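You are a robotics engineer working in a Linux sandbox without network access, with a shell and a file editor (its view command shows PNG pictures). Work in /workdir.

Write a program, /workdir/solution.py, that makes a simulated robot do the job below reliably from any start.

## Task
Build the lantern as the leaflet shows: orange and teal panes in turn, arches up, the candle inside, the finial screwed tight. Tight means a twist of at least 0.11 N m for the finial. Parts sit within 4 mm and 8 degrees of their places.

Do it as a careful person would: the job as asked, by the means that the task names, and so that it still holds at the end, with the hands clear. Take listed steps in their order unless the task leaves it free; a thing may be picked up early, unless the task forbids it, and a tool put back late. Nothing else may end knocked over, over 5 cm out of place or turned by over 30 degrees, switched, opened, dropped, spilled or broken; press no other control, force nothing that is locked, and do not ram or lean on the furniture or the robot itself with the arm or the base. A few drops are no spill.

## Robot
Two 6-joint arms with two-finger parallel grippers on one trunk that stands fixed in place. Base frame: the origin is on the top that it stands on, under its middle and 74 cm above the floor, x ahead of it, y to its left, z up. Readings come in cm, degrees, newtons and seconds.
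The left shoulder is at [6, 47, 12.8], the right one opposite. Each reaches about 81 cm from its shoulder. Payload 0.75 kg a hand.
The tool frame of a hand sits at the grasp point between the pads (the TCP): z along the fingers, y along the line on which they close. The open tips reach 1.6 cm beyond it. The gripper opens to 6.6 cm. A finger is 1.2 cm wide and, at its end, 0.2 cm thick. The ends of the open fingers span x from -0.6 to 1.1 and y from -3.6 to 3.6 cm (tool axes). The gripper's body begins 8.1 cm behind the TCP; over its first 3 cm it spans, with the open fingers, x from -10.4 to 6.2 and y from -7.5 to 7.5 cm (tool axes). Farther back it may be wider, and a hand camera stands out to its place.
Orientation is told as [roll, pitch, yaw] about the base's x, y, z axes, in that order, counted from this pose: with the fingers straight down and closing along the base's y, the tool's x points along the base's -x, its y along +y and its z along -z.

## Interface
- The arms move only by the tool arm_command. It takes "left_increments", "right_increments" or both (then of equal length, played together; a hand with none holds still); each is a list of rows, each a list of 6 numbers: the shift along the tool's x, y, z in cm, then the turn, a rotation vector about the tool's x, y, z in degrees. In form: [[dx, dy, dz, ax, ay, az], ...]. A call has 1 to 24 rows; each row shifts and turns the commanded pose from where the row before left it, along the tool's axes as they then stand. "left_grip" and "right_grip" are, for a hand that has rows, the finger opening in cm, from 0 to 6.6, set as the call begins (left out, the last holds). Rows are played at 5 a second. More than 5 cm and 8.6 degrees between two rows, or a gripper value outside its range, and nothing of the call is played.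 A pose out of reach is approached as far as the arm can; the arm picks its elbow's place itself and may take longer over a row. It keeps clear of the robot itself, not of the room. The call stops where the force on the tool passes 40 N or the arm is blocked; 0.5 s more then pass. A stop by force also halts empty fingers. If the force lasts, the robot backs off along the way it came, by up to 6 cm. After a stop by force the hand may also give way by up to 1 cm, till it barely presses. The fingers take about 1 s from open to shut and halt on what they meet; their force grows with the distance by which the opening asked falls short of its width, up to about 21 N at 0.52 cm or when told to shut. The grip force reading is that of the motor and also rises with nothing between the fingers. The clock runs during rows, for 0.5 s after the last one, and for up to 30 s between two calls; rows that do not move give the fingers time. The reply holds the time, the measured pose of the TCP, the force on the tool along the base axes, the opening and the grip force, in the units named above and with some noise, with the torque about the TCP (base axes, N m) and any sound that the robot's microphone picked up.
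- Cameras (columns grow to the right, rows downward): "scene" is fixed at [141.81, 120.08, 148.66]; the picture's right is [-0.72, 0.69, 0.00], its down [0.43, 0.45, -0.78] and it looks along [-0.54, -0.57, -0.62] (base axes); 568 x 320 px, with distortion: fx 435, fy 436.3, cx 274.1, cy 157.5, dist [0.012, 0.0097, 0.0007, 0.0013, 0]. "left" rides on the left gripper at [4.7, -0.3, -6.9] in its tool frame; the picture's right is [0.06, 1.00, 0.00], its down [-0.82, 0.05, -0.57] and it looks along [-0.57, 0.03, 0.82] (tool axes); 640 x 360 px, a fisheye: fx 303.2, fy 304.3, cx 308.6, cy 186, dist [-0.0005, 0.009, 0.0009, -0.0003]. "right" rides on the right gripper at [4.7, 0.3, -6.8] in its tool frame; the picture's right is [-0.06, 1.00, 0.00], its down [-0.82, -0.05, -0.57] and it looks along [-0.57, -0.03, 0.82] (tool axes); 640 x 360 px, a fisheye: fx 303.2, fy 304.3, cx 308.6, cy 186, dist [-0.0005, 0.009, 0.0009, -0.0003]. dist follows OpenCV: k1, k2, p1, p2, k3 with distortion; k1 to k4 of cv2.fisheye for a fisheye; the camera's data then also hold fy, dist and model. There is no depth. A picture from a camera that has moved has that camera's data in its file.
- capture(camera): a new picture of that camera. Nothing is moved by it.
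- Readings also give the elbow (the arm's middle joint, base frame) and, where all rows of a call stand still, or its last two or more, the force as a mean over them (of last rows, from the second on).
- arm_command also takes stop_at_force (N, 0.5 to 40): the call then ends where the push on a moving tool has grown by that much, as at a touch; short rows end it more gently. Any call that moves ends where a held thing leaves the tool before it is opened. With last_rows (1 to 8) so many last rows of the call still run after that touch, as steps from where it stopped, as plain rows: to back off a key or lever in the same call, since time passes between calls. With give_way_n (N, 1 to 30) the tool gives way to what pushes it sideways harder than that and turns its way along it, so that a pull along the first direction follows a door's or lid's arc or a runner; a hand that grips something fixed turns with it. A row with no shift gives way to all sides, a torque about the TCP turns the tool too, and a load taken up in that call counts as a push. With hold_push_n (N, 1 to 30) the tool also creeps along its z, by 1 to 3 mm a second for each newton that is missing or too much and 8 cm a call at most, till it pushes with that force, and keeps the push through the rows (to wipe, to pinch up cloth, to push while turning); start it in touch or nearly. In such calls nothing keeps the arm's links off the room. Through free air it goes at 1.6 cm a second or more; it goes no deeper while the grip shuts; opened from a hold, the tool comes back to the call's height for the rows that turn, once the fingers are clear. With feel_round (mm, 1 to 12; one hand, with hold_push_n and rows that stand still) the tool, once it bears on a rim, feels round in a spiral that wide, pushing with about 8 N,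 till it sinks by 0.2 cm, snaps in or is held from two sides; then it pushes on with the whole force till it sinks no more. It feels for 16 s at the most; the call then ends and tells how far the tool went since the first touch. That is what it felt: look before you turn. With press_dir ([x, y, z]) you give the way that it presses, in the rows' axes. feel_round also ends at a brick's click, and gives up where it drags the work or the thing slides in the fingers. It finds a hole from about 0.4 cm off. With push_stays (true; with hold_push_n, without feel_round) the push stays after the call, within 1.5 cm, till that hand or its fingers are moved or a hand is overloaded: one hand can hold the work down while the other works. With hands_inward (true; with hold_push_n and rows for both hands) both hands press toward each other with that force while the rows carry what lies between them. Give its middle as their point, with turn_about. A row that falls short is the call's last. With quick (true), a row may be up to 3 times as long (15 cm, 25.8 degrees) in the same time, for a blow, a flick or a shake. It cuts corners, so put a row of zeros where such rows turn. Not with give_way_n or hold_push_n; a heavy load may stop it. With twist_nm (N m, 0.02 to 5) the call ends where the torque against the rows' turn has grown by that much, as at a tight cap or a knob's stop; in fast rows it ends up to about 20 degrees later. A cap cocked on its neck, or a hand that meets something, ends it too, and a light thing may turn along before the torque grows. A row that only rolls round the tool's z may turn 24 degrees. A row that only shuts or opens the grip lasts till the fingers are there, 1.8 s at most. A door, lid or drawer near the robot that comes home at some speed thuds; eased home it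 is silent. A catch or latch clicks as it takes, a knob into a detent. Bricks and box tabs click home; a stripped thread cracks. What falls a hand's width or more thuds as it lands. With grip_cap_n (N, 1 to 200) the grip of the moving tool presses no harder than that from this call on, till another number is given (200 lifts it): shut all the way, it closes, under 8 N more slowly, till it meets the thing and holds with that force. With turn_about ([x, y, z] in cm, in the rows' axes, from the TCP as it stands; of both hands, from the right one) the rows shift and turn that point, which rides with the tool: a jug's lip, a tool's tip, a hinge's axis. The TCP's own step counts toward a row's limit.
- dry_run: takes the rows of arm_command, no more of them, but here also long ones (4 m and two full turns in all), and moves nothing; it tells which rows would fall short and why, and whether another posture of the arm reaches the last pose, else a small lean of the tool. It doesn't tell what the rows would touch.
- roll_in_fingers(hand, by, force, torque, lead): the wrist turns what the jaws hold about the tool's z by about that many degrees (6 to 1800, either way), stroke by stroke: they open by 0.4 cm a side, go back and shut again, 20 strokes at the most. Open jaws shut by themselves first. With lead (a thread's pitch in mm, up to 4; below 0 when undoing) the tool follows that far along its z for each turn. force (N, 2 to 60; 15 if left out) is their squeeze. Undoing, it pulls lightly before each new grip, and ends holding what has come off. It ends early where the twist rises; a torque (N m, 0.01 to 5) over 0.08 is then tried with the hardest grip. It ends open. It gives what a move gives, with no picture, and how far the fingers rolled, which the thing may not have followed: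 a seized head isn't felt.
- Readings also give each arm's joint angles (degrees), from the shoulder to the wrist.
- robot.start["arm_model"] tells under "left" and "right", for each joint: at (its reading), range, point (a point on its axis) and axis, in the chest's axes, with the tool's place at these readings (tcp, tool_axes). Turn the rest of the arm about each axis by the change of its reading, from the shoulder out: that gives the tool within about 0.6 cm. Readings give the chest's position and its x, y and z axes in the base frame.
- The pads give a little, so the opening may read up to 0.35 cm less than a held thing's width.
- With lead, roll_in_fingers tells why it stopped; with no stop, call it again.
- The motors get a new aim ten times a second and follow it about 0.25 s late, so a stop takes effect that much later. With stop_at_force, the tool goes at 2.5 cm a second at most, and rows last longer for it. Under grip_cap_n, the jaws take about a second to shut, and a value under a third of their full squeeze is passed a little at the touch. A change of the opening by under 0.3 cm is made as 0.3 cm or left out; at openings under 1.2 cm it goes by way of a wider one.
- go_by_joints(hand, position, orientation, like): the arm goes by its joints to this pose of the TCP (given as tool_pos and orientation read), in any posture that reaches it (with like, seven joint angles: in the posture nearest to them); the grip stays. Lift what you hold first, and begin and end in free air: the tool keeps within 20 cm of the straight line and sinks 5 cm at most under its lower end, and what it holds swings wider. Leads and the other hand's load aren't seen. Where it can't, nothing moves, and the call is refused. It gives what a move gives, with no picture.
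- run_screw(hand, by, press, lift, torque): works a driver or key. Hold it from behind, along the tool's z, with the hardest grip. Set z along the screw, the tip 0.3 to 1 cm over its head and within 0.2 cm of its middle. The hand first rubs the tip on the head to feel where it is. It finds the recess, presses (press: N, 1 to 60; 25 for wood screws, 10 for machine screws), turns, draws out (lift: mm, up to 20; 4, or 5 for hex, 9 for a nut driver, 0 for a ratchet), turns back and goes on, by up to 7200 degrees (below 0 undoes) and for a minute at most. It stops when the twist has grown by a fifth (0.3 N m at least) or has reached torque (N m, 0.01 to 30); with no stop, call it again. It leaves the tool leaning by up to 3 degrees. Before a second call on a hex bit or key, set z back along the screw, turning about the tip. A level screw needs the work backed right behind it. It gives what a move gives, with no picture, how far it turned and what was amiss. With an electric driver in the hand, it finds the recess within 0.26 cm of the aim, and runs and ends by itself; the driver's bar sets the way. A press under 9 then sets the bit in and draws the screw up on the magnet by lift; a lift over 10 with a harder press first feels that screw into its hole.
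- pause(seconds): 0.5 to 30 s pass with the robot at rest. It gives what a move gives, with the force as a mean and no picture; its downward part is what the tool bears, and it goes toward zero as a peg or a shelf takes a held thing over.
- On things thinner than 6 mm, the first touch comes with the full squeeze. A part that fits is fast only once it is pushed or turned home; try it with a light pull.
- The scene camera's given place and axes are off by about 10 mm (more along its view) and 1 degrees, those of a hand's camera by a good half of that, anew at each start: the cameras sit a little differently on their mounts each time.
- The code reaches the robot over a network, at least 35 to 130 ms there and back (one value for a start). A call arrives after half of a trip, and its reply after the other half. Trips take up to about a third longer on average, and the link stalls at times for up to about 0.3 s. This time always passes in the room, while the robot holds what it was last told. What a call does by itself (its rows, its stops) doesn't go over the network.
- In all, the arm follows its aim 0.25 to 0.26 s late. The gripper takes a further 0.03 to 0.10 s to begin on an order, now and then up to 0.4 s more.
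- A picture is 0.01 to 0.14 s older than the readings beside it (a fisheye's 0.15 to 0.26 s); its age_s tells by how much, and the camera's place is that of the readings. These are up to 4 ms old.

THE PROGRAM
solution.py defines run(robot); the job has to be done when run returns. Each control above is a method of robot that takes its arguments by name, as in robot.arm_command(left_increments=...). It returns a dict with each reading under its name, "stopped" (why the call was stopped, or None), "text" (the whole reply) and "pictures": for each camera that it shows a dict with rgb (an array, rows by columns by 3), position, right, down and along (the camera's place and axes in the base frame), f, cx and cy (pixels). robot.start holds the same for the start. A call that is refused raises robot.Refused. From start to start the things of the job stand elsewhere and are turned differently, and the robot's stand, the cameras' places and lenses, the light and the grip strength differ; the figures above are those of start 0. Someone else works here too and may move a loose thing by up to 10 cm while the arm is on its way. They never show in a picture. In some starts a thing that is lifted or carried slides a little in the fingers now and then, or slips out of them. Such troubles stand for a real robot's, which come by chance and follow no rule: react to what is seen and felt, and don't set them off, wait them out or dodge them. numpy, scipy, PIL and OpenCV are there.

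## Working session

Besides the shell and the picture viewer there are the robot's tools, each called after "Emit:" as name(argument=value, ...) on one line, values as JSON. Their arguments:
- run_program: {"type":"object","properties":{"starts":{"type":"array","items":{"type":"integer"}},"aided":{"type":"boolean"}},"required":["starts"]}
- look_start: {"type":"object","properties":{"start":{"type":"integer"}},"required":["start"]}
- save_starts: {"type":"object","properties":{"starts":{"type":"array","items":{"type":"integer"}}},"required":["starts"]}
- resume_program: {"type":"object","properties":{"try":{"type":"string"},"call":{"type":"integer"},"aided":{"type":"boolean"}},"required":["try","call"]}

Start 0 reads:
time: 0.0
left_tool_pos: [34.91, 4.81, 21.07]
left_orientation: [0.9, 0.5, -0.2]
left_wrist_force: [-0.8, 1.4, -0.7]
left_torque: [-0.06, -0.05, -0.01]
left_gripper_width: 6.59
left_grip_force: 0.1
left_joint angles: [55.6, 36.0, 0.0, 39.6, 0.0, 105.4, 55.3]
left_elbow: [18.71, 28.48, 33.59]
right_tool_pos: [35.52, -21.81, 21.24]
right_orientation: [-0.4, 0.7, 0.3]
right_wrist_force: [0.8, -0.1, 0.2]
right_torque: [0.0, 0.03, -0.01]
right_gripper_width: 6.59
right_grip_force: 0.0
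right_joint angles: [40.4, 6.1, 0.0, 85.3, 0.2, 89.4, 40.0]
right_elbow: [12.99, -41.08, 41.99]
chest position: [-0.01, -0.01, 12.8]
chest axes: [[1.0, 0.0, 0.0], [0.0, 1.0, 0.0], [0.0, 0.0, 1.0]]
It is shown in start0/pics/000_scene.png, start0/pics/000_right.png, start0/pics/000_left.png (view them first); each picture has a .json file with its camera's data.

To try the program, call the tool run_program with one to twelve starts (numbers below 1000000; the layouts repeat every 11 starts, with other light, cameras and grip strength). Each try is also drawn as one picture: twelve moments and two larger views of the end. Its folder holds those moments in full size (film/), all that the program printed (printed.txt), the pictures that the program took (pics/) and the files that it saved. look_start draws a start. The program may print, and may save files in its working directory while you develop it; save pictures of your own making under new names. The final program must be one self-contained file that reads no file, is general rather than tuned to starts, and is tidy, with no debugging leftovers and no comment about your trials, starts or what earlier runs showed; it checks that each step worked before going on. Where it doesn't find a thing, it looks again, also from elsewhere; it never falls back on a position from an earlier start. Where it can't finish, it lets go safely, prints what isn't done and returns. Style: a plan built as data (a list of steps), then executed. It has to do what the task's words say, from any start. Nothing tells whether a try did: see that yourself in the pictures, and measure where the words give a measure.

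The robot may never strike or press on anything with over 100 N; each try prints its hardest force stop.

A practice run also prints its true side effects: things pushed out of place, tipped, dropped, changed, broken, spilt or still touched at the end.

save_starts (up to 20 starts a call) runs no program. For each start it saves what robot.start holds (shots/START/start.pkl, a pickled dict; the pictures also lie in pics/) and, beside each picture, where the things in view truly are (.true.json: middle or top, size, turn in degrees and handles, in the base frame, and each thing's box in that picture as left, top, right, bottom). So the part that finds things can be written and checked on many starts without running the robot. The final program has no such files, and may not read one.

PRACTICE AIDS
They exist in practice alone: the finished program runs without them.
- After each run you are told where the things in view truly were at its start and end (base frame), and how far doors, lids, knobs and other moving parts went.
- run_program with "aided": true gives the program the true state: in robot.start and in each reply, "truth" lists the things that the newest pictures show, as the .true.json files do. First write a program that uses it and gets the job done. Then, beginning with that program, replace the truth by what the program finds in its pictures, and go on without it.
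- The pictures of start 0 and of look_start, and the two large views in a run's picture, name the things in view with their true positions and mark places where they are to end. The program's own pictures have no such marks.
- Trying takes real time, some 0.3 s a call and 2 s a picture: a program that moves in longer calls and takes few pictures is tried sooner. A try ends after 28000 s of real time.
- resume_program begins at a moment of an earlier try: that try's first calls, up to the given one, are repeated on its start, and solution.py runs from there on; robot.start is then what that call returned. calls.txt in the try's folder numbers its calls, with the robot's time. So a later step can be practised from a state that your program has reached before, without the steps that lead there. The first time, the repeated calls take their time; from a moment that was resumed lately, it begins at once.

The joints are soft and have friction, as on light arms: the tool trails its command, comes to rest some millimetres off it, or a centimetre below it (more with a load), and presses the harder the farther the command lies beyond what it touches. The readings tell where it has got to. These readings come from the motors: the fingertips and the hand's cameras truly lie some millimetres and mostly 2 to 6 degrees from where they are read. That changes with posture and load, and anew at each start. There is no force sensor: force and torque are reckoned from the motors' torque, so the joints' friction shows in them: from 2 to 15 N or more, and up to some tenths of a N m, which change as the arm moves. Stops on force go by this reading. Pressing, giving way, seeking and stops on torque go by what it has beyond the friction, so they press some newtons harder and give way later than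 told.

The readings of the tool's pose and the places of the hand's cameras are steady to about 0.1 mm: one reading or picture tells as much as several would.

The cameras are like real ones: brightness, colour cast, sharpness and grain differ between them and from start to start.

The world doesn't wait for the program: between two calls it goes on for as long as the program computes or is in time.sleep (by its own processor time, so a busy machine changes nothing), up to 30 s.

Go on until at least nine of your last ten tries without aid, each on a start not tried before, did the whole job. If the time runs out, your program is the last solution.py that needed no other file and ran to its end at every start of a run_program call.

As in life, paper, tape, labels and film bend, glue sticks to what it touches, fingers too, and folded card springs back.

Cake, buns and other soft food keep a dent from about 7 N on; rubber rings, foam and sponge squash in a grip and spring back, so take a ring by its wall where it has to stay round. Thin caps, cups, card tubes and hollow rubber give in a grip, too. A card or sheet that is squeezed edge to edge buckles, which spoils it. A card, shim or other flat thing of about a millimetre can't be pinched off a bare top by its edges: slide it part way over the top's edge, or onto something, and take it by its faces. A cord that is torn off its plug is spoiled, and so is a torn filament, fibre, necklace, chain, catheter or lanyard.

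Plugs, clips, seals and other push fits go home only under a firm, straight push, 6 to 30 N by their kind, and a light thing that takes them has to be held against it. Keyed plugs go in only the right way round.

```bash
cd /workdir; ls -laR . | head -50; for f in start0/pics/*.json; do echo $f; cat $f; echo; done; nproc; free -g; python3 -c "import cv2, scipy, numpy; print(cv2.__version__, scipy.__version__, numpy.__version__)"
```

```text
.:
total 16
drwxr-xr-x  4 agent agent 4096 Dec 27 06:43 .
drwxr-xr-x 22 root  root  4096 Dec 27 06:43 ..
drwxr-xr-x  2 agent agent 4096 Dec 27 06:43 pics
drwxr-xr-x  3 agent agent 4096 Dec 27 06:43 start0

./pics:
total 8
drwxr-xr-x 2 agent agent 4096 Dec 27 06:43 .
drwxr-xr-x 4 agent agent 4096 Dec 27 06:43 ..

./start0:
total 12
drwxr-xr-x 3 agent agent 4096 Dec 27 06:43 .
drwxr-xr-x 4 agent agent 4096 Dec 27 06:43 ..
drwxr-xr-x 2 agent agent 4096 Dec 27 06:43 pics

./start0/pics:
total 928
drwxr-xr-x 2 agent agent   4096 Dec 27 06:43 .
drwxr-xr-x 3 agent agent   4096 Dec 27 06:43 ..
-rw-r--r-- 1 agent agent    269 Jan  1  1970 000_left.json
-rw-r--r-- 1 agent agent 338055 Jan  1  1970 000_left.png
-rw-r--r-- 1 agent agent    274 Jan  1  1970 000_right.json
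-rw-r--r-- 1 agent agent 293887 Jan  1  1970 000_right.png
-rw-r--r-- 1 agent agent    271 Jan  1  1970 000_scene.json
-rw-r--r-- 1 agent agent 294279 Jan  1  1970 000_scene.png
start0/pics/000_left.json
{"position": [30.25, 4.38, 27.89], "right": [-0.056, 0.9983, 0.0163], "down": [0.8215, 0.0367, 0.5689], "along": [0.5674, 0.0453, -0.8222], "f": 303.2, "cx": 308.6, "cy": 186.0, "fy": 304.3, "dist": [-0.0005, 0.009, 0.0009, -0.0003], "model": "fisheye", "age_s": 0.218}
start0/pics/000_right.json
{"position": [30.92, -21.48, 28.23], "right": [0.0542, 0.9985, -0.0073], "down": [0.8238, -0.0407, 0.5655], "along": [0.5643, -0.0367, -0.8247], "f": 303.2, "cx": 308.6, "cy": 186.0, "fy": 304.3, "dist": [-0.0005, 0.009, 0.0009, -0.0003], "model": "fisheye", "age_s": 0.186}
start0/pics/000_scene.json
{"position": [141.81, 120.08, 148.66], "right": [-0.7229, 0.691, 0.0], "down": [0.4287, 0.4484, -0.7843], "along": [-0.542, -0.567, -0.6204], "f": 435.0, "cx": 274.1, "cy": 157.5, "fy": 436.3, "dist": [0.012, 0.0097, 0.0007, 0.0013, 0], "model": "radial", "age_s": 0.036}
2
               total        used        free      shared  buff/cache   available
Mem:               3           0           3           0           0           3
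Swap:              0           0           0
4.12.0 1.16.1 2.3.5
```

View /workdir/start0/pics/000_scene.png

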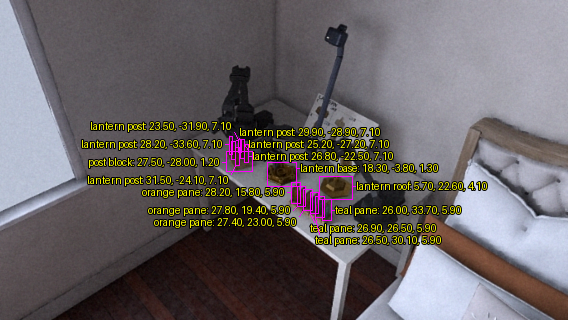

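View /workdir/start0/pics/000_right.png

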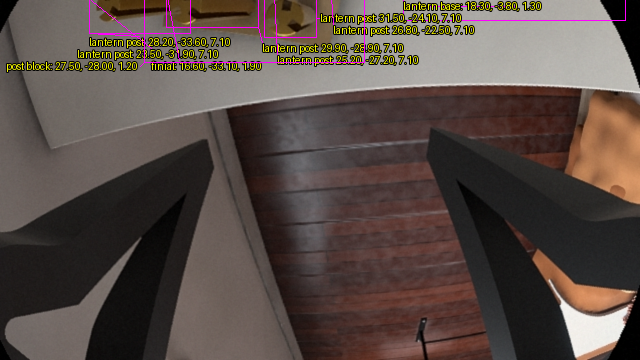

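View /workdir/start0/pics/000_left.png

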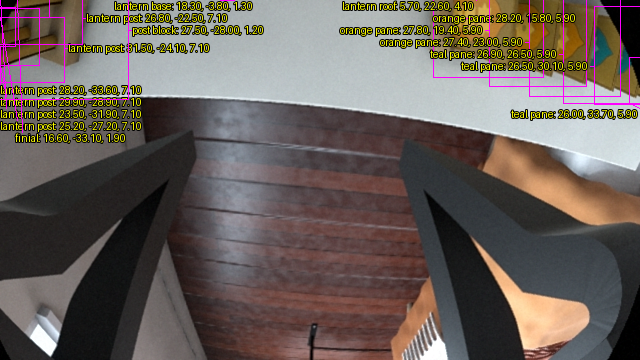

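Emit:
save_starts(starts=[0,1,2,3,4,5,6,7,8,9,10])

```text
shots/0: start.pkl, pics/000_scene.true.json, pics/000_right.true.json, pics/000_left.true.json
shots/1: start.pkl, pics/000_scene.true.json, pics/000_right.true.json, pics/000_left.true.json
shots/2: start.pkl, pics/000_scene.true.json, pics/000_right.true.json, pics/000_left.true.json
shots/3: start.pkl, pics/000_scene.true.json, pics/000_right.true.json, pics/000_left.true.json
shots/4: start.pkl, pics/000_scene.true.json, pics/000_right.true.json, pics/000_left.true.json
shots/5: start.pkl, pics/000_scene.true.json, pics/000_right.true.json, pics/000_left.true.json
shots/6: start.pkl, pics/000_scene.true.json, pics/000_right.true.json, pics/000_left.true.json
shots/7: start.pkl, pics/000_scene.true.json, pics/000_right.true.json, pics/000_left.true.json
shots/8: start.pkl, pics/000_scene.true.json, pics/000_right.true.json, pics/000_left.true.json
shots/9: start.pkl, pics/000_scene.true.json, pics/000_right.true.json, pics/000_left.true.json
shots/10: start.pkl, pics/000_scene.true.json, pics/000_right.true.json, pics/000_left.true.json
```

Emit:
look_start(start=1)

```text
time: 0.0
left_tool_pos: [27.74, 7.79, 26.94]
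left_orientation: [0.9, 0.5, -0.3]
left_wrist_force: [0.3, -1.0, 1.2]
left_torque: [0.0, -0.01, -0.02]
left_gripper_width: 6.61
left_grip_force: 0.0
left_joint angles: [61.0, 21.1, 0.0, 52.9, 0.0, 107.0, 60.7]
left_elbow: [13.91, 32.7, 38.71]
right_tool_pos: [38.39, -23.59, 21.27]
right_orientation: [-0.4, 0.6, 0.3]
right_wrist_force: [-0.8, -0.5, -1.0]
right_torque: [-0.01, -0.04, 0.03]
right_gripper_width: 6.61
right_grip_force: 0.0
right_joint angles: [35.8, 8.3, 0.0, 82.5, 0.0, 90.0, 35.5]
right_elbow: [14.31, -41.0, 41.6]
chest position: [-0.01, -0.0, 12.79]
chest axes: [[1.0, 0.0004, 0.0], [-0.0004, 1.0, 0.0], [0.0, 0.0, 1.0]]
pictures: runs/002_start1/pics/000_scene.png, runs/002_start1/pics/000_right.png, runs/002_start1/pics/000_left.png
```

```bash
cd /workdir; ls -R shots/0 runs; cat shots/0/pics/000_scene.true.json; python3 -c "
import pickle
d=pickle.load(open('shots/0/start.pkl','rb'))
for k,v in d.items():
    if k=='pictures':
        for c,p in v.items(): print(c,{a:(b if a!='rgb' else b.shape) for a,b in p.items()})
    else: print(k,':',v)
"
```

```text
runs:
002_start1

runs/002_start1:
pics

runs/002_start1/pics:
000_left.json
000_left.png
000_right.json
000_right.png
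000_scene.json
000_scene.png

shots/0:
pics
start.pkl

shots/0/pics:
000_left.json
000_left.png
000_left.true.json
000_right.json
000_right.png
000_right.true.json
000_scene.json
000_scene.png
000_scene.true.json
{"time_s": 0.0, "things": [{"name": "lantern base", "centre": [18.3, -3.8, 1.3], "size": [18.0, 15.6, 2.6], "yaw": 104.0, "tilt": 0, "foot_top_z": [0.0, 2.6], "box": [267, 162, 296, 186]}, {"name": "lantern post", "centre": [28.2, -33.6, 7.1], "size": [1.8, 1.8, 12.7], "yaw": 161.0, "tilt": 0, "foot_top_z": [0.7, 13.4], "box": [229, 136, 232, 154]}, {"name": "orange pane", "centre": [28.2, 15.8, 5.9], "size": [5.7, 0.3, 10.8], "yaw": -173.0, "tilt": 0, "foot_top_z": [0.5, 11.3], "box": [291, 182, 300, 203]}, {"name": "lantern post", "centre": [29.9, -28.9, 7.1], "size": [1.8, 1.8, 12.7], "yaw": 161.0, "tilt": 0, "foot_top_z": [0.7, 13.4], "box": [231, 141, 235, 159]}, {"name": "orange pane", "centre": [27.8, 19.4, 5.9], "size": [5.7, 0.3, 10.8], "yaw": -173.0, "tilt": 0, "foot_top_z": [0.5, 11.3], "box": [297, 186, 305, 206]}, {"name": "lantern post", "centre": [31.5, -24.1, 7.1], "size": [1.8, 1.8, 12.7], "yaw": 161.0, "tilt": 0, "foot_top_z": [0.7, 13.4], "box": [235, 147, 239, 165]}, {"name": "orange pane", "centre": [27.4, 23.0, 5.9], "size": [5.7, 0.3, 10.8], "yaw": -173.0, "tilt": 0, "foot_top_z": [0.5, 11.3], "box": [303, 189, 312, 210]}, {"name": "lantern post", "centre": [23.5, -31.9, 7.1], "size": [1.8, 1.8, 12.7], "yaw": 161.0, "tilt": 0, "foot_top_z": [0.7, 13.4], "box": [238, 139, 241, 152]}, {"name": "teal pane", "centre": [26.9, 26.5, 5.9], "size": [5.7, 0.3, 10.8], "yaw": -173.0, "tilt": 0, "foot_top_z": [0.5, 11.3], "box": [310, 192, 318, 213]}, {"name": "lantern post", "centre": [25.2, -27.2, 7.1], "size": [1.8, 1.8, 12.7], "yaw": 161.0, "tilt":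 0, "foot_top_z": [0.7, 13.4], "box": [240, 139, 244, 158]}, {"name": "teal pane", "centre": [26.5, 30.1, 5.9], "size": [5.7, 0.3, 10.8], "yaw": -173.0, "tilt": 0, "foot_top_z": [0.5, 11.3], "box": [315, 196, 324, 217]}, {"name": "lantern post", "centre": [26.8, -22.5, 7.1], "size": [1.8, 1.8, 12.7], "yaw": 161.0, "tilt": 0, "foot_top_z": [0.7, 13.4], "box": [244, 144, 248, 162]}, {"name": "teal pane", "centre": [26.0, 33.7, 5.9], "size": [5.7, 0.3, 10.8], "yaw": -173.0, "tilt": 0, "foot_top_z": [0.5, 11.3], "box": [322, 199, 331, 220]}, {"name": "lantern roof", "centre": [5.7, 22.6, 4.1], "size": [17.0, 14.7, 8.1], "yaw": 88.0, "tilt": 0, "foot_top_z": [0.0, 8.1], "box": [319, 176, 352, 199]}, {"name": "finial", "centre": [16.6, -33.1, 1.9], "size": [2.7, 2.7, 3.8], "yaw": 88.0, "tilt": 0, "foot_top_z": [0.0, 3.8]}, {"name": "post block", "centre": [27.5, -28.0, 1.2], "size": [15.0, 9.6, 2.4], "yaw": 71.0, "tilt": 0, "foot_top_z": [0.0, 2.4], "box": [226, 151, 252, 171]}]}stopped : None
text : time: 0.0
left_tool_pos: [34.91, 4.81, 21.07]
left_orientation: [0.9, 0.5, -0.2]
left_wrist_force: [-0.8, 1.4, -0.7]
left_torque: [-0.06, -0.05, -0.01]
left_gripper_width: 6.59
left_grip_force: 0.1
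left_joint angles: [55.6, 36.0, 0.0, 39.6, 0.0, 105.4, 55.3]
left_elbow: [18.71, 28.48, 33.59]
right_tool_pos: [35.52, -21.81, 21.24]
right_orientation: [-0.4, 0.7, 0.3]
right_wrist_force: [0.8, -0.1, 0.2]
right_torque: [0.0, 0.03, -0.01]
right_gripper_width: 6.59
right_grip_force: 0.0
right_joint angles: [40.4, 6.1, 0.0, 85.3, 0.2, 89.4, 40.0]
right_elbow: [12.99, -41.08, 41.99]
chest position: [-0.01, -0.01, 12.8]
chest axes: [[1.0, 0.0, 0.0], [0.0, 1.0, 0.0], [0.0, 0.0, 1.0]]
time : 0.0
left_tool_pos : [34.91, 4.81, 21.07]
left_orientation : [0.9, 0.5, -0.2]
left_wrist_force : [-0.8, 1.4, -0.7]
left_torque : [-0.06, -0.05, -0.01]
left_gripper_width : 6.59
left_grip_force : 0.1
left_joint angles : [55.6, 36.0, 0.0, 39.6, 0.0, 105.4, 55.3]
left_elbow : [18.71, 28.48, 33.59]
right_tool_pos : [35.52, -21.81, 21.24]
right_orientation : [-0.4, 0.7, 0.3]
right_wrist_force : [0.8, -0.1, 0.2]
right_torque : [0.0, 0.03, -0.01]
right_gripper_width : 6.59
right_grip_force : 0.0
right_joint angles : [40.4, 6.1, 0.0, 85.3, 0.2, 89.4, 40.0]
right_elbow : [12.99, -41.08, 41.99]
chest position : [-0.01, -0.01, 12.8]
chest axes : [[1.0, 0.0, 0.0], [0.0, 1.0, 0.0], [0.0, 0.0, 1.0]]
scene {'position': array([141.81, 120.08, 148.66]), 'right': array([-0.7229,  0.691 ,  0.    ]), 'down': array([ 0.4287,  0.4484, -0.7843]), 'along': array([-0.542 , -0.567 , -0.6204]), 'f': 435.0, 'cx': 274.1, 'cy': 157.5, 'fy': 436.3, 'dist': array([0.012 , 0.0097, 0.0007, 0.0013, 0.    ]), 'model': 'radial', 'age_s': 0.036, 'rgb': (320, 568, 3)}
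right {'position': array([ 30.92, -21.48,  28.23]), 'right': array([ 0.0542,  0.9985, -0.0073]), 'down': array([ 0.8238, -0.0407,  0.5655]), 'along': array([ 0.5643, -0.0367, -0.8247]), 'f': 303.2, 'cx': 308.6, 'cy': 186.0, 'fy': 304.3, 'dist': array([-0.0005,  0.009 ,  0.0009, -0.0003]), 'model': 'fisheye', 'age_s': 0.186, 'rgb': (360, 640, 3)}
left {'position': array([30.25,  4.38, 27.89]), 'right': array([-0.056 ,  0.9983,  0.0163]), 'down': array([0.8215, 0.0367, 0.5689]), 'along': array([ 0.5674,  0.0453, -0.8222]), 'f': 303.2, 'cx': 308.6, 'cy': 186.0, 'fy': 304.3, 'dist': array([-0.0005,  0.009 ,  0.0009, -0.0003]), 'model': 'fisheye', 'age_s': 0.218, 'rgb': (360, 640, 3)}
arm_model : {'left': {'at': [55.59, 35.98, 0.0, 39.63, -0.03, 105.43, 55.3], 'range': [[-175.0, 175.0], [-104.0, 70.0], [0.0, 0.0], [2.0, 178.0], [-175.0, 175.0], [-105.0, 126.0], [-175.0, 175.0]], 'point': [[6.0, 47.0, -4.8], [6.0, 47.0, 0.0], [6.0, 47.0, 0.0], [18.69, 28.48, 20.78], [29.63, 12.5, 25.75], [35.11, 4.51, 28.23], [35.01, 4.67, 17.76]], 'axis': [[0.0, 0.0, -1.0], [0.825, 0.5652, 0.0], [0.0, 0.0, 0.0], [0.825, 0.5652, 0.0], [-0.5474, 0.7991, -0.2485], [0.8249, 0.5653, 0.0006], [0.0098, -0.0153, 0.9998]], 'slides': [False, False, False, False, False, False, False], 'tcp': [34.92, 4.82, 8.26], 'tool_axes': [[-1.0, 0.0039, 0.0091], [0.0041, 0.9999, 0.0153], [-0.009, 0.0153, -0.9998]]}, 'right': {'at': [40.36, 6.14, 0.0, 85.34, 0.18, 89.37, 40.01], 'range': [[-175.0, 175.0], [-104.0, 70.0], [0.0, 0.0], [2.0, 178.0], [-175.0, 175.0], [-105.0, 126.0], [-175.0, 175.0]], 'point': [[6.0, -47.0, -4.8], [6.0, -47.0, 0.0], [6.0, -47.0, 0.0], [12.96, -41.09, 29.19], [28.19, -28.14, 28.68], [35.81, -21.67, 28.42], [35.67, -21.75, 17.95]], 'axis': [[0.0, 0.0, 1.0], [-0.6475, 0.762, 0.0], [0.0, 0.0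, 0.0], [-0.6475, 0.762, 0.0], [0.7618, 0.6473, -0.0259], [-0.6475, 0.7621, 0.0031], [-0.0133, -0.0073, -0.9999]], 'slides': [False, False, False, False, False, False, False], 'tcp': [35.55, -21.82, 8.45], 'tool_axes': [[-0.9999, -0.0052, 0.0126], [-0.0053, 1.0, -0.0073], [-0.0125, -0.0073, -0.9999]]}}
```

View /workdir/runs/002_start1/pics/000_scene.png

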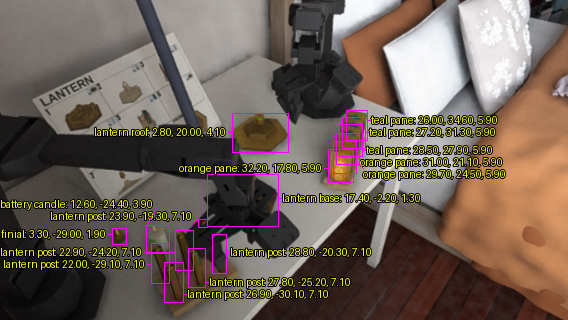

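```bash
cd /workdir; mkdir -p tmp; python3 -c "
import pickle,json,numpy as np,cv2
ims=[]
for s in range(11):
    d=pickle.load(open(f'shots/{s}/start.pkl','rb'))
    p=d['pictures']['scene']
    print(s,'scene',p['position'],p['rgb'].shape,p['f'],'L',d['left_tool_pos'],'R',d['right_tool_pos'], d['pictures']['left']['rgb'].shape, d['pictures']['left']['f'], d['pictures']['left']['model'], d['arm_model']['left']['point'][1], d['chest position'])
    th={}
    for c in ['scene','left','right']:
        for t in json.load(open(f'shots/{s}/pics/000_{c}.true.json'))['things']:
            th[(t['name'],tuple(t['centre']))]=t
    for k in sorted(th):
        t=th[k]; print('    ',t['name'],t['centre'],t['size'],t['yaw'],t['foot_top_z'], {a:b for a,b in t.items() if a not in ['name','centre','size','yaw','tilt','foot_top_z','box']})
    im=cv2.resize(p['rgb'],(568,320))
    ims.append(im)
ims.append(np.zeros_like(ims[0]))
M=np.vstack([np.hstack(ims[i:i+3]) for i in range(0,12,3)])
cv2.imwrite('tmp/scenes.png',M[:,:,::-1])
"
```

```text
0 scene [141.81 120.08 148.66] (320, 568, 3) 435.0 L [34.91, 4.81, 21.07] R [35.52, -21.81, 21.24] (360, 640, 3) 303.2 fisheye [6.0, 47.0, 0.0] [-0.01, -0.01, 12.8]
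     finial [16.6, -33.1, 1.9] [2.7, 2.7, 3.8] 88.0 [0.0, 3.8] {}
     lantern base [18.3, -3.8, 1.3] [18.0, 15.6, 2.6] 104.0 [0.0, 2.6] {}
     lantern post [23.5, -31.9, 7.1] [1.8, 1.8, 12.7] 161.0 [0.7, 13.4] {}
     lantern post [25.2, -27.2, 7.1] [1.8, 1.8, 12.7] 161.0 [0.7, 13.4] {}
     lantern post [26.8, -22.5, 7.1] [1.8, 1.8, 12.7] 161.0 [0.7, 13.4] {}
     lantern post [28.2, -33.6, 7.1] [1.8, 1.8, 12.7] 161.0 [0.7, 13.4] {}
     lantern post [29.9, -28.9, 7.1] [1.8, 1.8, 12.7] 161.0 [0.7, 13.4] {}
     lantern post [31.5, -24.1, 7.1] [1.8, 1.8, 12.7] 161.0 [0.7, 13.4] {}
     lantern roof [5.7, 22.6, 4.1] [17.0, 14.7, 8.1] 88.0 [0.0, 8.1] {}
     orange pane [27.4, 23.0, 5.9] [5.7, 0.3, 10.8] -173.0 [0.5, 11.3] {}
     orange pane [27.8, 19.4, 5.9] [5.7, 0.3, 10.8] -173.0 [0.5, 11.3] {}
     orange pane [28.2, 15.8, 5.9] [5.7, 0.3, 10.8] -173.0 [0.5, 11.3] {}
     post block [27.5, -28.0, 1.2] [15.0, 9.6, 2.4] 71.0 [0.0, 2.4] {}
     teal pane [26.0, 33.7, 5.9] [5.7, 0.3, 10.8] -173.0 [0.5, 11.3] {}
     teal pane [26.5, 30.1, 5.9] [5.7, 0.3, 10.8] -173.0 [0.5, 11.3] {}
     teal pane [26.9, 26.5, 5.9] [5.7, 0.3, 10.8] -173.0 [0.5, 11.3] {}
1 scene [ 69.71 -47.16  75.06] (320, 568, 3) 405.0 L [27.74, 7.79, 26.94] R [38.39, -23.59, 21.27] (360, 640, 3) 303.2 fisheye [6.0, 47.0, 0.0] [-0.01, -0.0, 12.79]
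     battery candle [12.6, -24.4, 3.9] [3.8, 3.8, 7.8] 126.0 [0.0, 7.8] {}
     finial [3.3, -29.0, 1.9] [2.7, 2.7, 3.8] 62.0 [0.0, 3.8] {}
     lantern base [17.4, -2.2, 1.3] [18.0, 15.6, 2.6] 56.0 [0.0, 2.6] {}
     lantern post [22.0, -29.1, 7.1] [1.8, 1.8, 12.7] 169.0 [0.7, 13.4] {}
     lantern post [22.9, -24.2, 7.1] [1.8, 1.8, 12.7] 169.0 [0.7, 13.4] {}
     lantern post [23.9, -19.3, 7.1] [1.8, 1.8, 12.7] 169.0 [0.7, 13.4] {}
     lantern post [26.9, -30.1, 7.1] [1.8, 1.8, 12.7] 169.0 [0.7, 13.4] {}
     lantern post [27.8, -25.2, 7.1] [1.8, 1.8, 12.7] 169.0 [0.7, 13.4] {}
     lantern post [28.8, -20.3, 7.1] [1.8, 1.8, 12.7] 169.0 [0.7, 13.4] {}
     lantern roof [2.8, 20.0, 4.1] [17.0, 14.7, 8.1] 93.0 [0.0, 8.1] {}
     orange pane [29.7, 24.5, 5.9] [5.7, 0.3, 10.8] -160.0 [0.5, 11.3] {}
     orange pane [31.0, 21.1, 5.9] [5.7, 0.3, 10.8] -160.0 [0.5, 11.3] {}
     orange pane [32.2, 17.8, 5.9] [5.7, 0.3, 10.8] -160.0 [0.5, 11.3] {}
     teal pane [26.0, 34.6, 5.9] [5.7, 0.3, 10.8] -160.0 [0.5, 11.3] {}
     teal pane [27.2, 31.3, 5.9] [5.7, 0.3, 10.8] -160.0 [0.5, 11.3] {}
     teal pane [28.5, 27.9, 5.9] [5.7, 0.3, 10.8] -160.0 [0.5, 11.3] {}
2 scene [ 42.17  14.21 105.41] (320, 568, 3) 250.0 L [34.93, 5.14, 21.01] R [31.5, -27.43, 31.0] (360, 640, 3) 303.2 fisheye [6.0, 47.0, 0.0] [0.01, 0.02, 12.8]
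     battery candle [-1.7, -14.9, 3.9] [3.8, 3.8, 7.8] 78.0 [0.0, 7.8] {}
     finial [4.9, -30.7, 1.9] [2.7, 2.7, 3.8] 99.0 [0.0, 3.8] {}
     lantern base [14.7, -7.2, 1.3] [18.0, 15.6, 2.6] 86.0 [0.0, 2.6] {}
     lantern post [21.6, -30.6, 7.1] [1.8, 1.8, 12.7] 151.0 [0.7, 13.4] {}
     lantern post [24.1, -26.2, 7.1] [1.8, 1.8, 12.7] 151.0 [0.7, 13.4] {}
     lantern post [26.0, -33.0, 7.1] [1.8, 1.8, 12.7] 151.0 [0.7, 13.4] {}
     lantern post [26.5, -21.9, 7.1] [1.8, 1.8, 12.7] 151.0 [0.7, 13.4] {}
     lantern post [28.4, -28.7, 7.1] [1.8, 1.8, 12.7] 151.0 [0.7, 13.4] {}
     lantern post [30.9, -24.3, 7.1] [1.8, 1.8, 12.7] 151.0 [0.7, 13.4] {}
     lantern roof [2.3, 24.1, 4.1] [17.0, 14.7, 8.1] 77.0 [0.0, 8.1] {}
     orange pane [24.3, 11.5, 5.9] [5.7, 0.3, 10.8] 158.0 [0.5, 11.3] {}
     orange pane [25.7, 14.8, 5.9] [5.7, 0.3, 10.8] 158.0 [0.5, 11.3] {}
     orange pane [27.0, 18.1, 5.9] [5.7, 0.3, 10.8] 158.0 [0.5, 11.3] {}
     teal pane [28.4, 21.5, 5.9] [5.7, 0.3, 10.8] 158.0 [0.5, 11.3] {}
     teal pane [29.7, 24.8, 5.9] [5.7, 0.3, 10.8] 158.0 [0.5, 11.3] {}
     teal pane [31.0, 28.2, 5.9] [5.7, 0.3, 10.8] 158.0 [0.5, 11.3] {}
3 scene [-24.53 -51.13  87.48] (320, 568, 3) 321.1 L [32.06, 42.72, 25.44] R [28.89, 0.81, 21.07] (360, 640, 3) 303.2 fisheye [6.0, 47.0, 0.0] [-0.01, 0.01, 12.8]
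     battery candle [26.6, 23.1, 3.9] [3.8, 3.8, 7.8] -78.0 [0.0, 7.8] {}
     finial [33.1, 26.1, 1.9] [2.7, 2.7, 3.8] -107.0 [0.0, 3.8] {}
     lantern base [15.0, 4.0, 1.3] [18.0, 15.6, 2.6] -89.0 [0.0, 2.6] {}
     lantern post [3.9, 28.4, 7.1] [1.8, 1.8, 12.7] 17.0 [0.7, 13.4] {}
     lantern post [5.4, 23.6, 7.1] [1.8, 1.8, 12.7] 17.0 [0.7, 13.4] {}
     lantern post [6.8, 18.9, 7.1] [1.8, 1.8, 12.7] 17.0 [0.7, 13.4] {}
     lantern post [8.7, 29.9, 7.1] [1.8, 1.8, 12.7] 17.0 [0.7, 13.4] {}
     lantern post [10.1, 25.1, 7.1] [1.8, 1.8, 12.7] 17.0 [0.7, 13.4] {}
     lantern post [11.6, 20.3, 7.1] [1.8, 1.8, 12.7] 17.0 [0.7, 13.4] {}
     lantern roof [30.1, -23.0, 4.1] [17.0, 14.7, 8.1] -69.0 [0.0, 8.1] {}
     orange pane [2.6, -16.8, 5.9] [5.7, 0.3, 10.8] -14.0 [0.5, 11.3] {}
     orange pane [3.4, -13.3, 5.9] [5.7, 0.3, 10.8] -14.0 [0.5, 11.3] {}
     orange pane [4.3, -9.8, 5.9] [5.7, 0.3, 10.8] -14.0 [0.5, 11.3] {}
     teal pane [-0.1, -27.2, 5.9] [5.7, 0.3, 10.8] -14.0 [0.5, 11.3] {}
     teal pane [0.8, -23.7, 5.9] [5.7, 0.3, 10.8] -14.0 [0.5, 11.3] {}
     teal pane [1.7, -20.2, 5.9] [5.7, 0.3, 10.8] -14.0 [0.5, 11.3] {}
4 scene [-18.81   3.58 137.19] (320, 568, 3) 435.0 L [29.62, 34.57, 30.83] R [28.86, -0.92, 21.04] (360, 640, 3) 303.2 fisheye [6.0, 47.0, 0.0] [-0.01, 0.0, 12.79]
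     battery candle [19.7, 26.3, 3.9] [3.8, 3.8, 7.8] -114.0 [0.0, 7.8] {}
     finial [30.4, 29.3, 1.9] [2.7, 2.7, 3.8] -112.0 [0.0, 3.8] {}
     lantern base [19.5, 3.9, 1.3] [18.0, 15.6, 2.6] -113.0 [0.0, 2.6] {}
     lantern post [5.0, 20.8, 7.1] [1.8, 1.8, 12.7] -7.0 [0.7, 13.4] {}
     lantern post [5.6, 25.7, 7.1] [1.8, 1.8, 12.7] -7.0 [0.7, 13.4] {}
     lantern post [6.3, 30.7, 7.1] [1.8, 1.8, 12.7] -7.0 [0.7, 13.4] {}
     lantern post [10.0, 20.1, 7.1] [1.8, 1.8, 12.7] -7.0 [0.7, 13.4] {}
     lantern post [10.6, 25.1, 7.1] [1.8, 1.8, 12.7] -7.0 [0.7, 13.4] {}
     lantern post [11.3, 30.1, 7.1] [1.8, 1.8, 12.7] -7.0 [0.7, 13.4] {}
     lantern roof [21.1, -26.4, 4.1] [17.0, 14.7, 8.1] -100.0 [0.0, 8.1] {}
     orange pane [1.8, -17.4, 5.9] [5.7, 0.3, 10.8] -7.0 [0.5, 11.3] {}
     orange pane [2.2, -13.9, 5.9] [5.7, 0.3, 10.8] -7.0 [0.5, 11.3] {}
     orange pane [2.7, -10.3, 5.9] [5.7, 0.3, 10.8] -7.0 [0.5, 11.3] {}
     teal pane [0.4, -28.2, 5.9] [5.7, 0.3, 10.8] -7.0 [0.5, 11.3] {}
     teal pane [0.8, -24.6, 5.9] [5.7, 0.3, 10.8] -7.0 [0.5, 11.3] {}
     teal pane [1.3, -21.0, 5.9] [5.7, 0.3, 10.8] -7.0 [0.5, 11.3] {}
5 scene [-8.   50.79 96.17] (320, 568, 3) 327.5 L [26.97, 38.3, 32.68] R [39.55, -47.09, 20.33] (360, 640, 3) 303.2 fisheye [6.0, 47.0, 0.0] [-0.0, 0.0, 12.79]
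     battery candle [30.8, 23.3, 3.9] [3.8, 3.8, 7.8] -96.0 [0.0, 7.8] {}
     finial [13.6, 33.4, 1.9] [2.7, 2.7, 3.8] -66.0 [0.0, 3.8] {}
     lantern base [17.7, 3.1, 1.3] [18.0, 15.6, 2.6] -123.0 [0.0, 2.6] {}
     lantern post [1.1, 22.4, 7.1] [1.8, 1.8, 12.7] -6.0 [0.7, 13.4] {}
     lantern post [1.6, 27.4, 7.1] [1.8, 1.8, 12.7] -6.0 [0.7, 13.4] {}
     lantern post [2.1, 32.4, 7.1] [1.8, 1.8, 12.7] -6.0 [0.7, 13.4] {}
     lantern post [6.1, 21.9, 7.1] [1.8, 1.8, 12.7] -6.0 [0.7, 13.4] {}
     lantern post [6.6, 26.9, 7.1] [1.8, 1.8, 12.7] -6.0 [0.7, 13.4] {}
     lantern post [7.1, 31.9, 7.1] [1.8, 1.8, 12.7] -6.0 [0.7, 13.4] {}
     lantern roof [23.0, -20.0, 4.1] [17.0, 14.7, 8.1] -82.0 [0.0, 8.1] {}
     orange pane [3.3, -22.1, 5.9] [5.7, 0.3, 10.8] -12.0 [0.5, 11.3] {}
     orange pane [4.1, -18.6, 5.9] [5.7, 0.3, 10.8] -12.0 [0.5, 11.3] {}
     orange pane [4.8, -15.0, 5.9] [5.7, 0.3, 10.8] -12.0 [0.5, 11.3] {}
     teal pane [1.1, -32.6, 5.9] [5.7, 0.3, 10.8] -12.0 [0.5, 11.3] {}
     teal pane [1.8, -29.1, 5.9] [5.7, 0.3, 10.8] -12.0 [0.5, 11.3] {}
     teal pane [2.6, -25.6, 5.9] [5.7, 0.3, 10.8] -12.0 [0.5, 11.3] {}
6 scene [82.41 79.25 82.56] (320, 568, 3) 435.0 L [28.79, 0.96, 21.0] R [40.31, -40.26, 25.46] (360, 640, 3) 303.2 fisheye [6.0, 47.0, 0.0] [-0.01, -0.01, 12.8]
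     battery candle [11.0, -25.3, 3.9] [3.8, 3.8, 7.8] 58.0 [0.0, 7.8] {}
     lantern base [15.9, -3.9, 1.3] [18.0, 15.6, 2.6] 75.0 [0.0, 2.6] {}
     lantern post [18.3, -32.3, 7.1] [1.8, 1.8, 12.7] 164.0 [0.7, 13.4] {}
     lantern post [19.7, -27.5, 7.1] [1.8, 1.8, 12.7] 164.0 [0.7, 13.4] {}
     lantern post [21.0, -22.7, 7.1] [1.8, 1.8, 12.7] 164.0 [0.7, 13.4] {}
     lantern post [23.1, -33.7, 7.1] [1.8, 1.8, 12.7] 164.0 [0.7, 13.4] {}
     lantern post [24.5, -28.8, 7.1] [1.8, 1.8, 12.7] 164.0 [0.7, 13.4] {}
     lantern post [25.8, -24.0, 7.1] [1.8, 1.8, 12.7] 164.0 [0.7, 13.4] {}
     lantern roof [5.4, 21.7, 4.1] [17.0, 14.7, 8.1] 93.0 [0.0, 8.1] {}
     orange pane [19.7, 10.2, 5.9] [5.7, 0.3, 10.8] 179.0 [0.5, 11.3] {}
     orange pane [19.8, 13.8, 5.9] [5.7, 0.3, 10.8] 179.0 [0.5, 11.3] {}
     orange pane [19.8, 17.4, 5.9] [5.7, 0.3, 10.8] 179.0 [0.5, 11.3] {}
     pane rack [19.9, 19.2, 1.1] [21.2, 7.0, 2.1] 89.0 [0.0, 2.1] {}
     teal pane [19.9, 21.0, 5.9] [5.7, 0.3, 10.8] 179.0 [0.5, 11.3] {}
     teal pane [19.9, 24.6, 5.9] [5.7, 0.3, 10.8] 179.0 [0.5, 11.3] {}
     teal pane [20.0, 28.2, 5.9] [5.7, 0.3, 10.8] 179.0 [0.5, 11.3] {}
7 scene [49.42 66.26 82.99] (320, 568, 3) 348.7 L [36.09, 20.93, 21.25] R [32.63, -13.33, 21.15] (360, 640, 3) 303.2 fisheye [6.0, 47.0, 0.0] [0.02, 0.01, 12.83]
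     battery candle [-2.1, -8.1, 3.9] [3.8, 3.8, 7.8] 99.0 [0.0, 7.8] {}
     lantern base [18.4, 3.3, 1.3] [18.0, 15.6, 2.6] 116.0 [0.0, 2.6] {}
     lantern post [19.7, -25.4, 7.1] [1.8, 1.8, 12.7] 151.0 [0.7, 13.4] {}
     lantern post [22.1, -21.0, 7.1] [1.8, 1.8, 12.7] 151.0 [0.7, 13.4] {}
     lantern post [24.1, -27.8, 7.1] [1.8, 1.8, 12.7] 151.0 [0.7, 13.4] {}
     lantern post [24.5, -16.6, 7.1] [1.8, 1.8, 12.7] 151.0 [0.7, 13.4] {}
     lantern post [26.5, -23.4, 7.1] [1.8, 1.8, 12.7] 151.0 [0.7, 13.4] {}
     lantern post [28.9, -19.0, 7.1] [1.8, 1.8, 12.7] 151.0 [0.7, 13.4] {}
     lantern roof [5.9, 26.2, 4.1] [17.0, 14.7, 8.1] 92.0 [0.0, 8.1] {}
     orange pane [27.8, 20.4, 5.9] [5.7, 0.3, 10.8] 166.0 [0.5, 11.3] {}
     orange pane [28.6, 23.9, 5.9] [5.7, 0.3, 10.8] 166.0 [0.5, 11.3] {}
     orange pane [29.5, 27.4, 5.9] [5.7, 0.3, 10.8] 166.0 [0.5, 11.3] {}
     pane rack [29.9, 29.1, 1.1] [21.2, 7.0, 2.1] 76.0 [0.0, 2.1] {}
     teal pane [30.3, 30.9, 5.9] [5.7, 0.3, 10.8] 166.0 [0.5, 11.3] {}
     teal pane [31.2, 34.4, 5.9] [5.7, 0.3, 10.8] 166.0 [0.5, 11.3] {}
     teal pane [32.0, 37.9, 5.9] [5.7, 0.3, 10.8] 166.0 [0.5, 11.3] {}
8 scene [ 31.04  -9.29 103.09] (320, 568, 3) 290.2 L [35.01, 3.73, 21.0] R [32.48, -26.35, 29.77] (360, 640, 3) 303.2 fisheye [6.0, 47.0, 0.0] [0.02, 0.0, 12.8]
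     battery candle [0.9, -17.0, 3.9] [3.8, 3.8, 7.8] 58.0 [0.0, 7.8] {}
     finial [5.9, -34.1, 1.9] [2.7, 2.7, 3.8] 110.0 [0.0, 3.8] {}
     lantern base [18.8, -1.1, 1.3] [18.0, 15.6, 2.6] 94.0 [0.0, 2.6] {}
     lantern post [16.7, -27.2, 7.1] [1.8, 1.8, 12.7] 154.0 [0.7, 13.4] {}
     lantern post [18.9, -22.7, 7.1] [1.8, 1.8, 12.7] 154.0 [0.7, 13.4] {}
     lantern post [21.1, -18.2, 7.1] [1.8, 1.8, 12.7] 154.0 [0.7, 13.4] {}
     lantern post [21.2, -29.4, 7.1] [1.8, 1.8, 12.7] 154.0 [0.7, 13.4] {}
     lantern post [23.4, -24.9, 7.1] [1.8, 1.8, 12.7] 154.0 [0.7, 13.4] {}
     lantern post [25.6, -20.4, 7.1] [1.8, 1.8, 12.7] 154.0 [0.7, 13.4] {}
     lantern roof [8.7, 24.2, 4.1] [17.0, 14.7, 8.1] 74.0 [0.0, 8.1] {}
     orange pane [27.3, 19.8, 5.9] [5.7, 0.3, 10.8] -165.0 [0.5, 11.3] {}
     orange pane [28.3, 16.4, 5.9] [5.7, 0.3, 10.8] -165.0 [0.5, 11.3] {}
     orange pane [29.2, 12.9, 5.9] [5.7, 0.3, 10.8] -165.0 [0.5, 11.3] {}
     teal pane [24.6, 30.3, 5.9] [5.7, 0.3, 10.8] -165.0 [0.5, 11.3] {}
     teal pane [25.5, 26.8, 5.9] [5.7, 0.3, 10.8] -165.0 [0.5, 11.3] {}
     teal pane [26.4, 23.3, 5.9] [5.7, 0.3, 10.8] -165.0 [0.5, 11.3] {}
9 scene [ 89.38  68.44 103.18] (320, 568, 3) 435.0 L [39.58, 46.95, 23.14] R [30.6, -42.09, 23.66] (360, 640, 3) 303.2 fisheye [6.0, 47.0, 0.0] [-0.01, -0.0, 12.8]
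     battery candle [7.4, -24.5, 3.9] [3.8, 3.8, 7.8] 98.0 [0.0, 7.8] {}
     finial [2.2, -33.6, 1.9] [2.7, 2.7, 3.8] 126.0 [0.0, 3.8] {}
     lantern base [15.0, -5.7, 1.3] [18.0, 15.6, 2.6] 92.0 [0.0, 2.6] {}
     lantern post [16.0, -30.9, 7.1] [1.8, 1.8, 12.7] -149.0 [0.7, 13.4] {}
     lantern post [18.5, -35.2, 7.1] [1.8, 1.8, 12.7] -149.0 [0.7, 13.4] {}
     lantern post [20.3, -28.3, 7.1] [1.8, 1.8, 12.7] -149.0 [0.7, 13.4] {}
     lantern post [21.1, -39.5, 7.1] [1.8, 1.8, 12.7] -149.0 [0.7, 13.4] {}
     lantern post [22.8, -32.6, 7.1] [1.8, 1.8, 12.7] -149.0 [0.7, 13.4] {}
     lantern post [25.4, -36.9, 7.1] [1.8, 1.8, 12.7] -149.0 [0.7, 13.4] {}
     lantern roof [7.7, 15.3, 4.1] [17.0, 14.7, 8.1] 94.0 [0.0, 8.1] {}
     orange pane [22.1, 10.9, 5.9] [5.7, 0.3, 10.8] 161.0 [0.5, 11.3] {}
     orange pane [23.3, 14.3, 5.9] [5.7, 0.3, 10.8] 161.0 [0.5, 11.3] {}
     orange pane [24.5, 17.7, 5.9] [5.7, 0.3, 10.8] 161.0 [0.5, 11.3] {}
     teal pane [25.6, 21.1, 5.9] [5.7, 0.3, 10.8] 161.0 [0.5, 11.3] {}
     teal pane [26.8, 24.5, 5.9] [5.7, 0.3, 10.8] 161.0 [0.5, 11.3] {}
     teal pane [28.0, 27.9, 5.9] [5.7, 0.3, 10.8] 161.0 [0.5, 11.3] {}
10 scene [ 87.7   74.27 147.95] (320, 568, 3) 435.0 L [34.96, 4.28, 21.03] R [44.14, -35.21, 21.26] (360, 640, 3) 303.2 fisheye [6.0, 47.0, 0.0] [-0.01, 0.01, 12.81]
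     battery candle [4.7, -21.3, 3.9] [3.8, 3.8, 7.8] 83.0 [0.0, 7.8] {}
     finial [12.9, -33.4, 1.9] [2.7, 2.7, 3.8] 98.0 [0.0, 3.8] {}
     lantern base [19.6, -4.1, 1.3] [18.0, 15.6, 2.6] 71.0 [0.0, 2.6] {}
     lantern post [19.3, -31.6, 7.1] [1.8, 1.8, 12.7] 143.0 [0.7, 13.4] {}
     lantern post [22.3, -27.6, 7.1] [1.8, 1.8, 12.7] 143.0 [0.7, 13.4] {}
     lantern post [23.3, -34.6, 7.1] [1.8, 1.8, 12.7] 143.0 [0.7, 13.4] {}
     lantern post [25.3, -23.6, 7.1] [1.8, 1.8, 12.7] 143.0 [0.7, 13.4] {}
     lantern post [26.3, -30.6, 7.1] [1.8, 1.8, 12.7] 143.0 [0.7, 13.4] {}
     lantern post [29.3, -26.6, 7.1] [1.8, 1.8, 12.7] 143.0 [0.7, 13.4] {}
     lantern roof [3.0, 21.2, 4.1] [17.0, 14.7, 8.1] 87.0 [0.0, 8.1] {}
     orange pane [23.6, 11.7, 5.9] [5.7, 0.3, 10.8] 167.0 [0.5, 11.3] {}
     orange pane [24.4, 15.2, 5.9] [5.7, 0.3, 10.8] 167.0 [0.5, 11.3] {}
     orange pane [25.2, 18.8, 5.9] [5.7, 0.3, 10.8] 167.0 [0.5, 11.3] {}
     teal pane [26.0, 22.3, 5.9] [5.7, 0.3, 10.8] 167.0 [0.5, 11.3] {}
     teal pane [26.9, 25.8, 5.9] [5.7, 0.3, 10.8] 167.0 [0.5, 11.3] {}
     teal pane [27.7, 29.3, 5.9] [5.7, 0.3, 10.8] 167.0 [0.5, 11.3] {}
```

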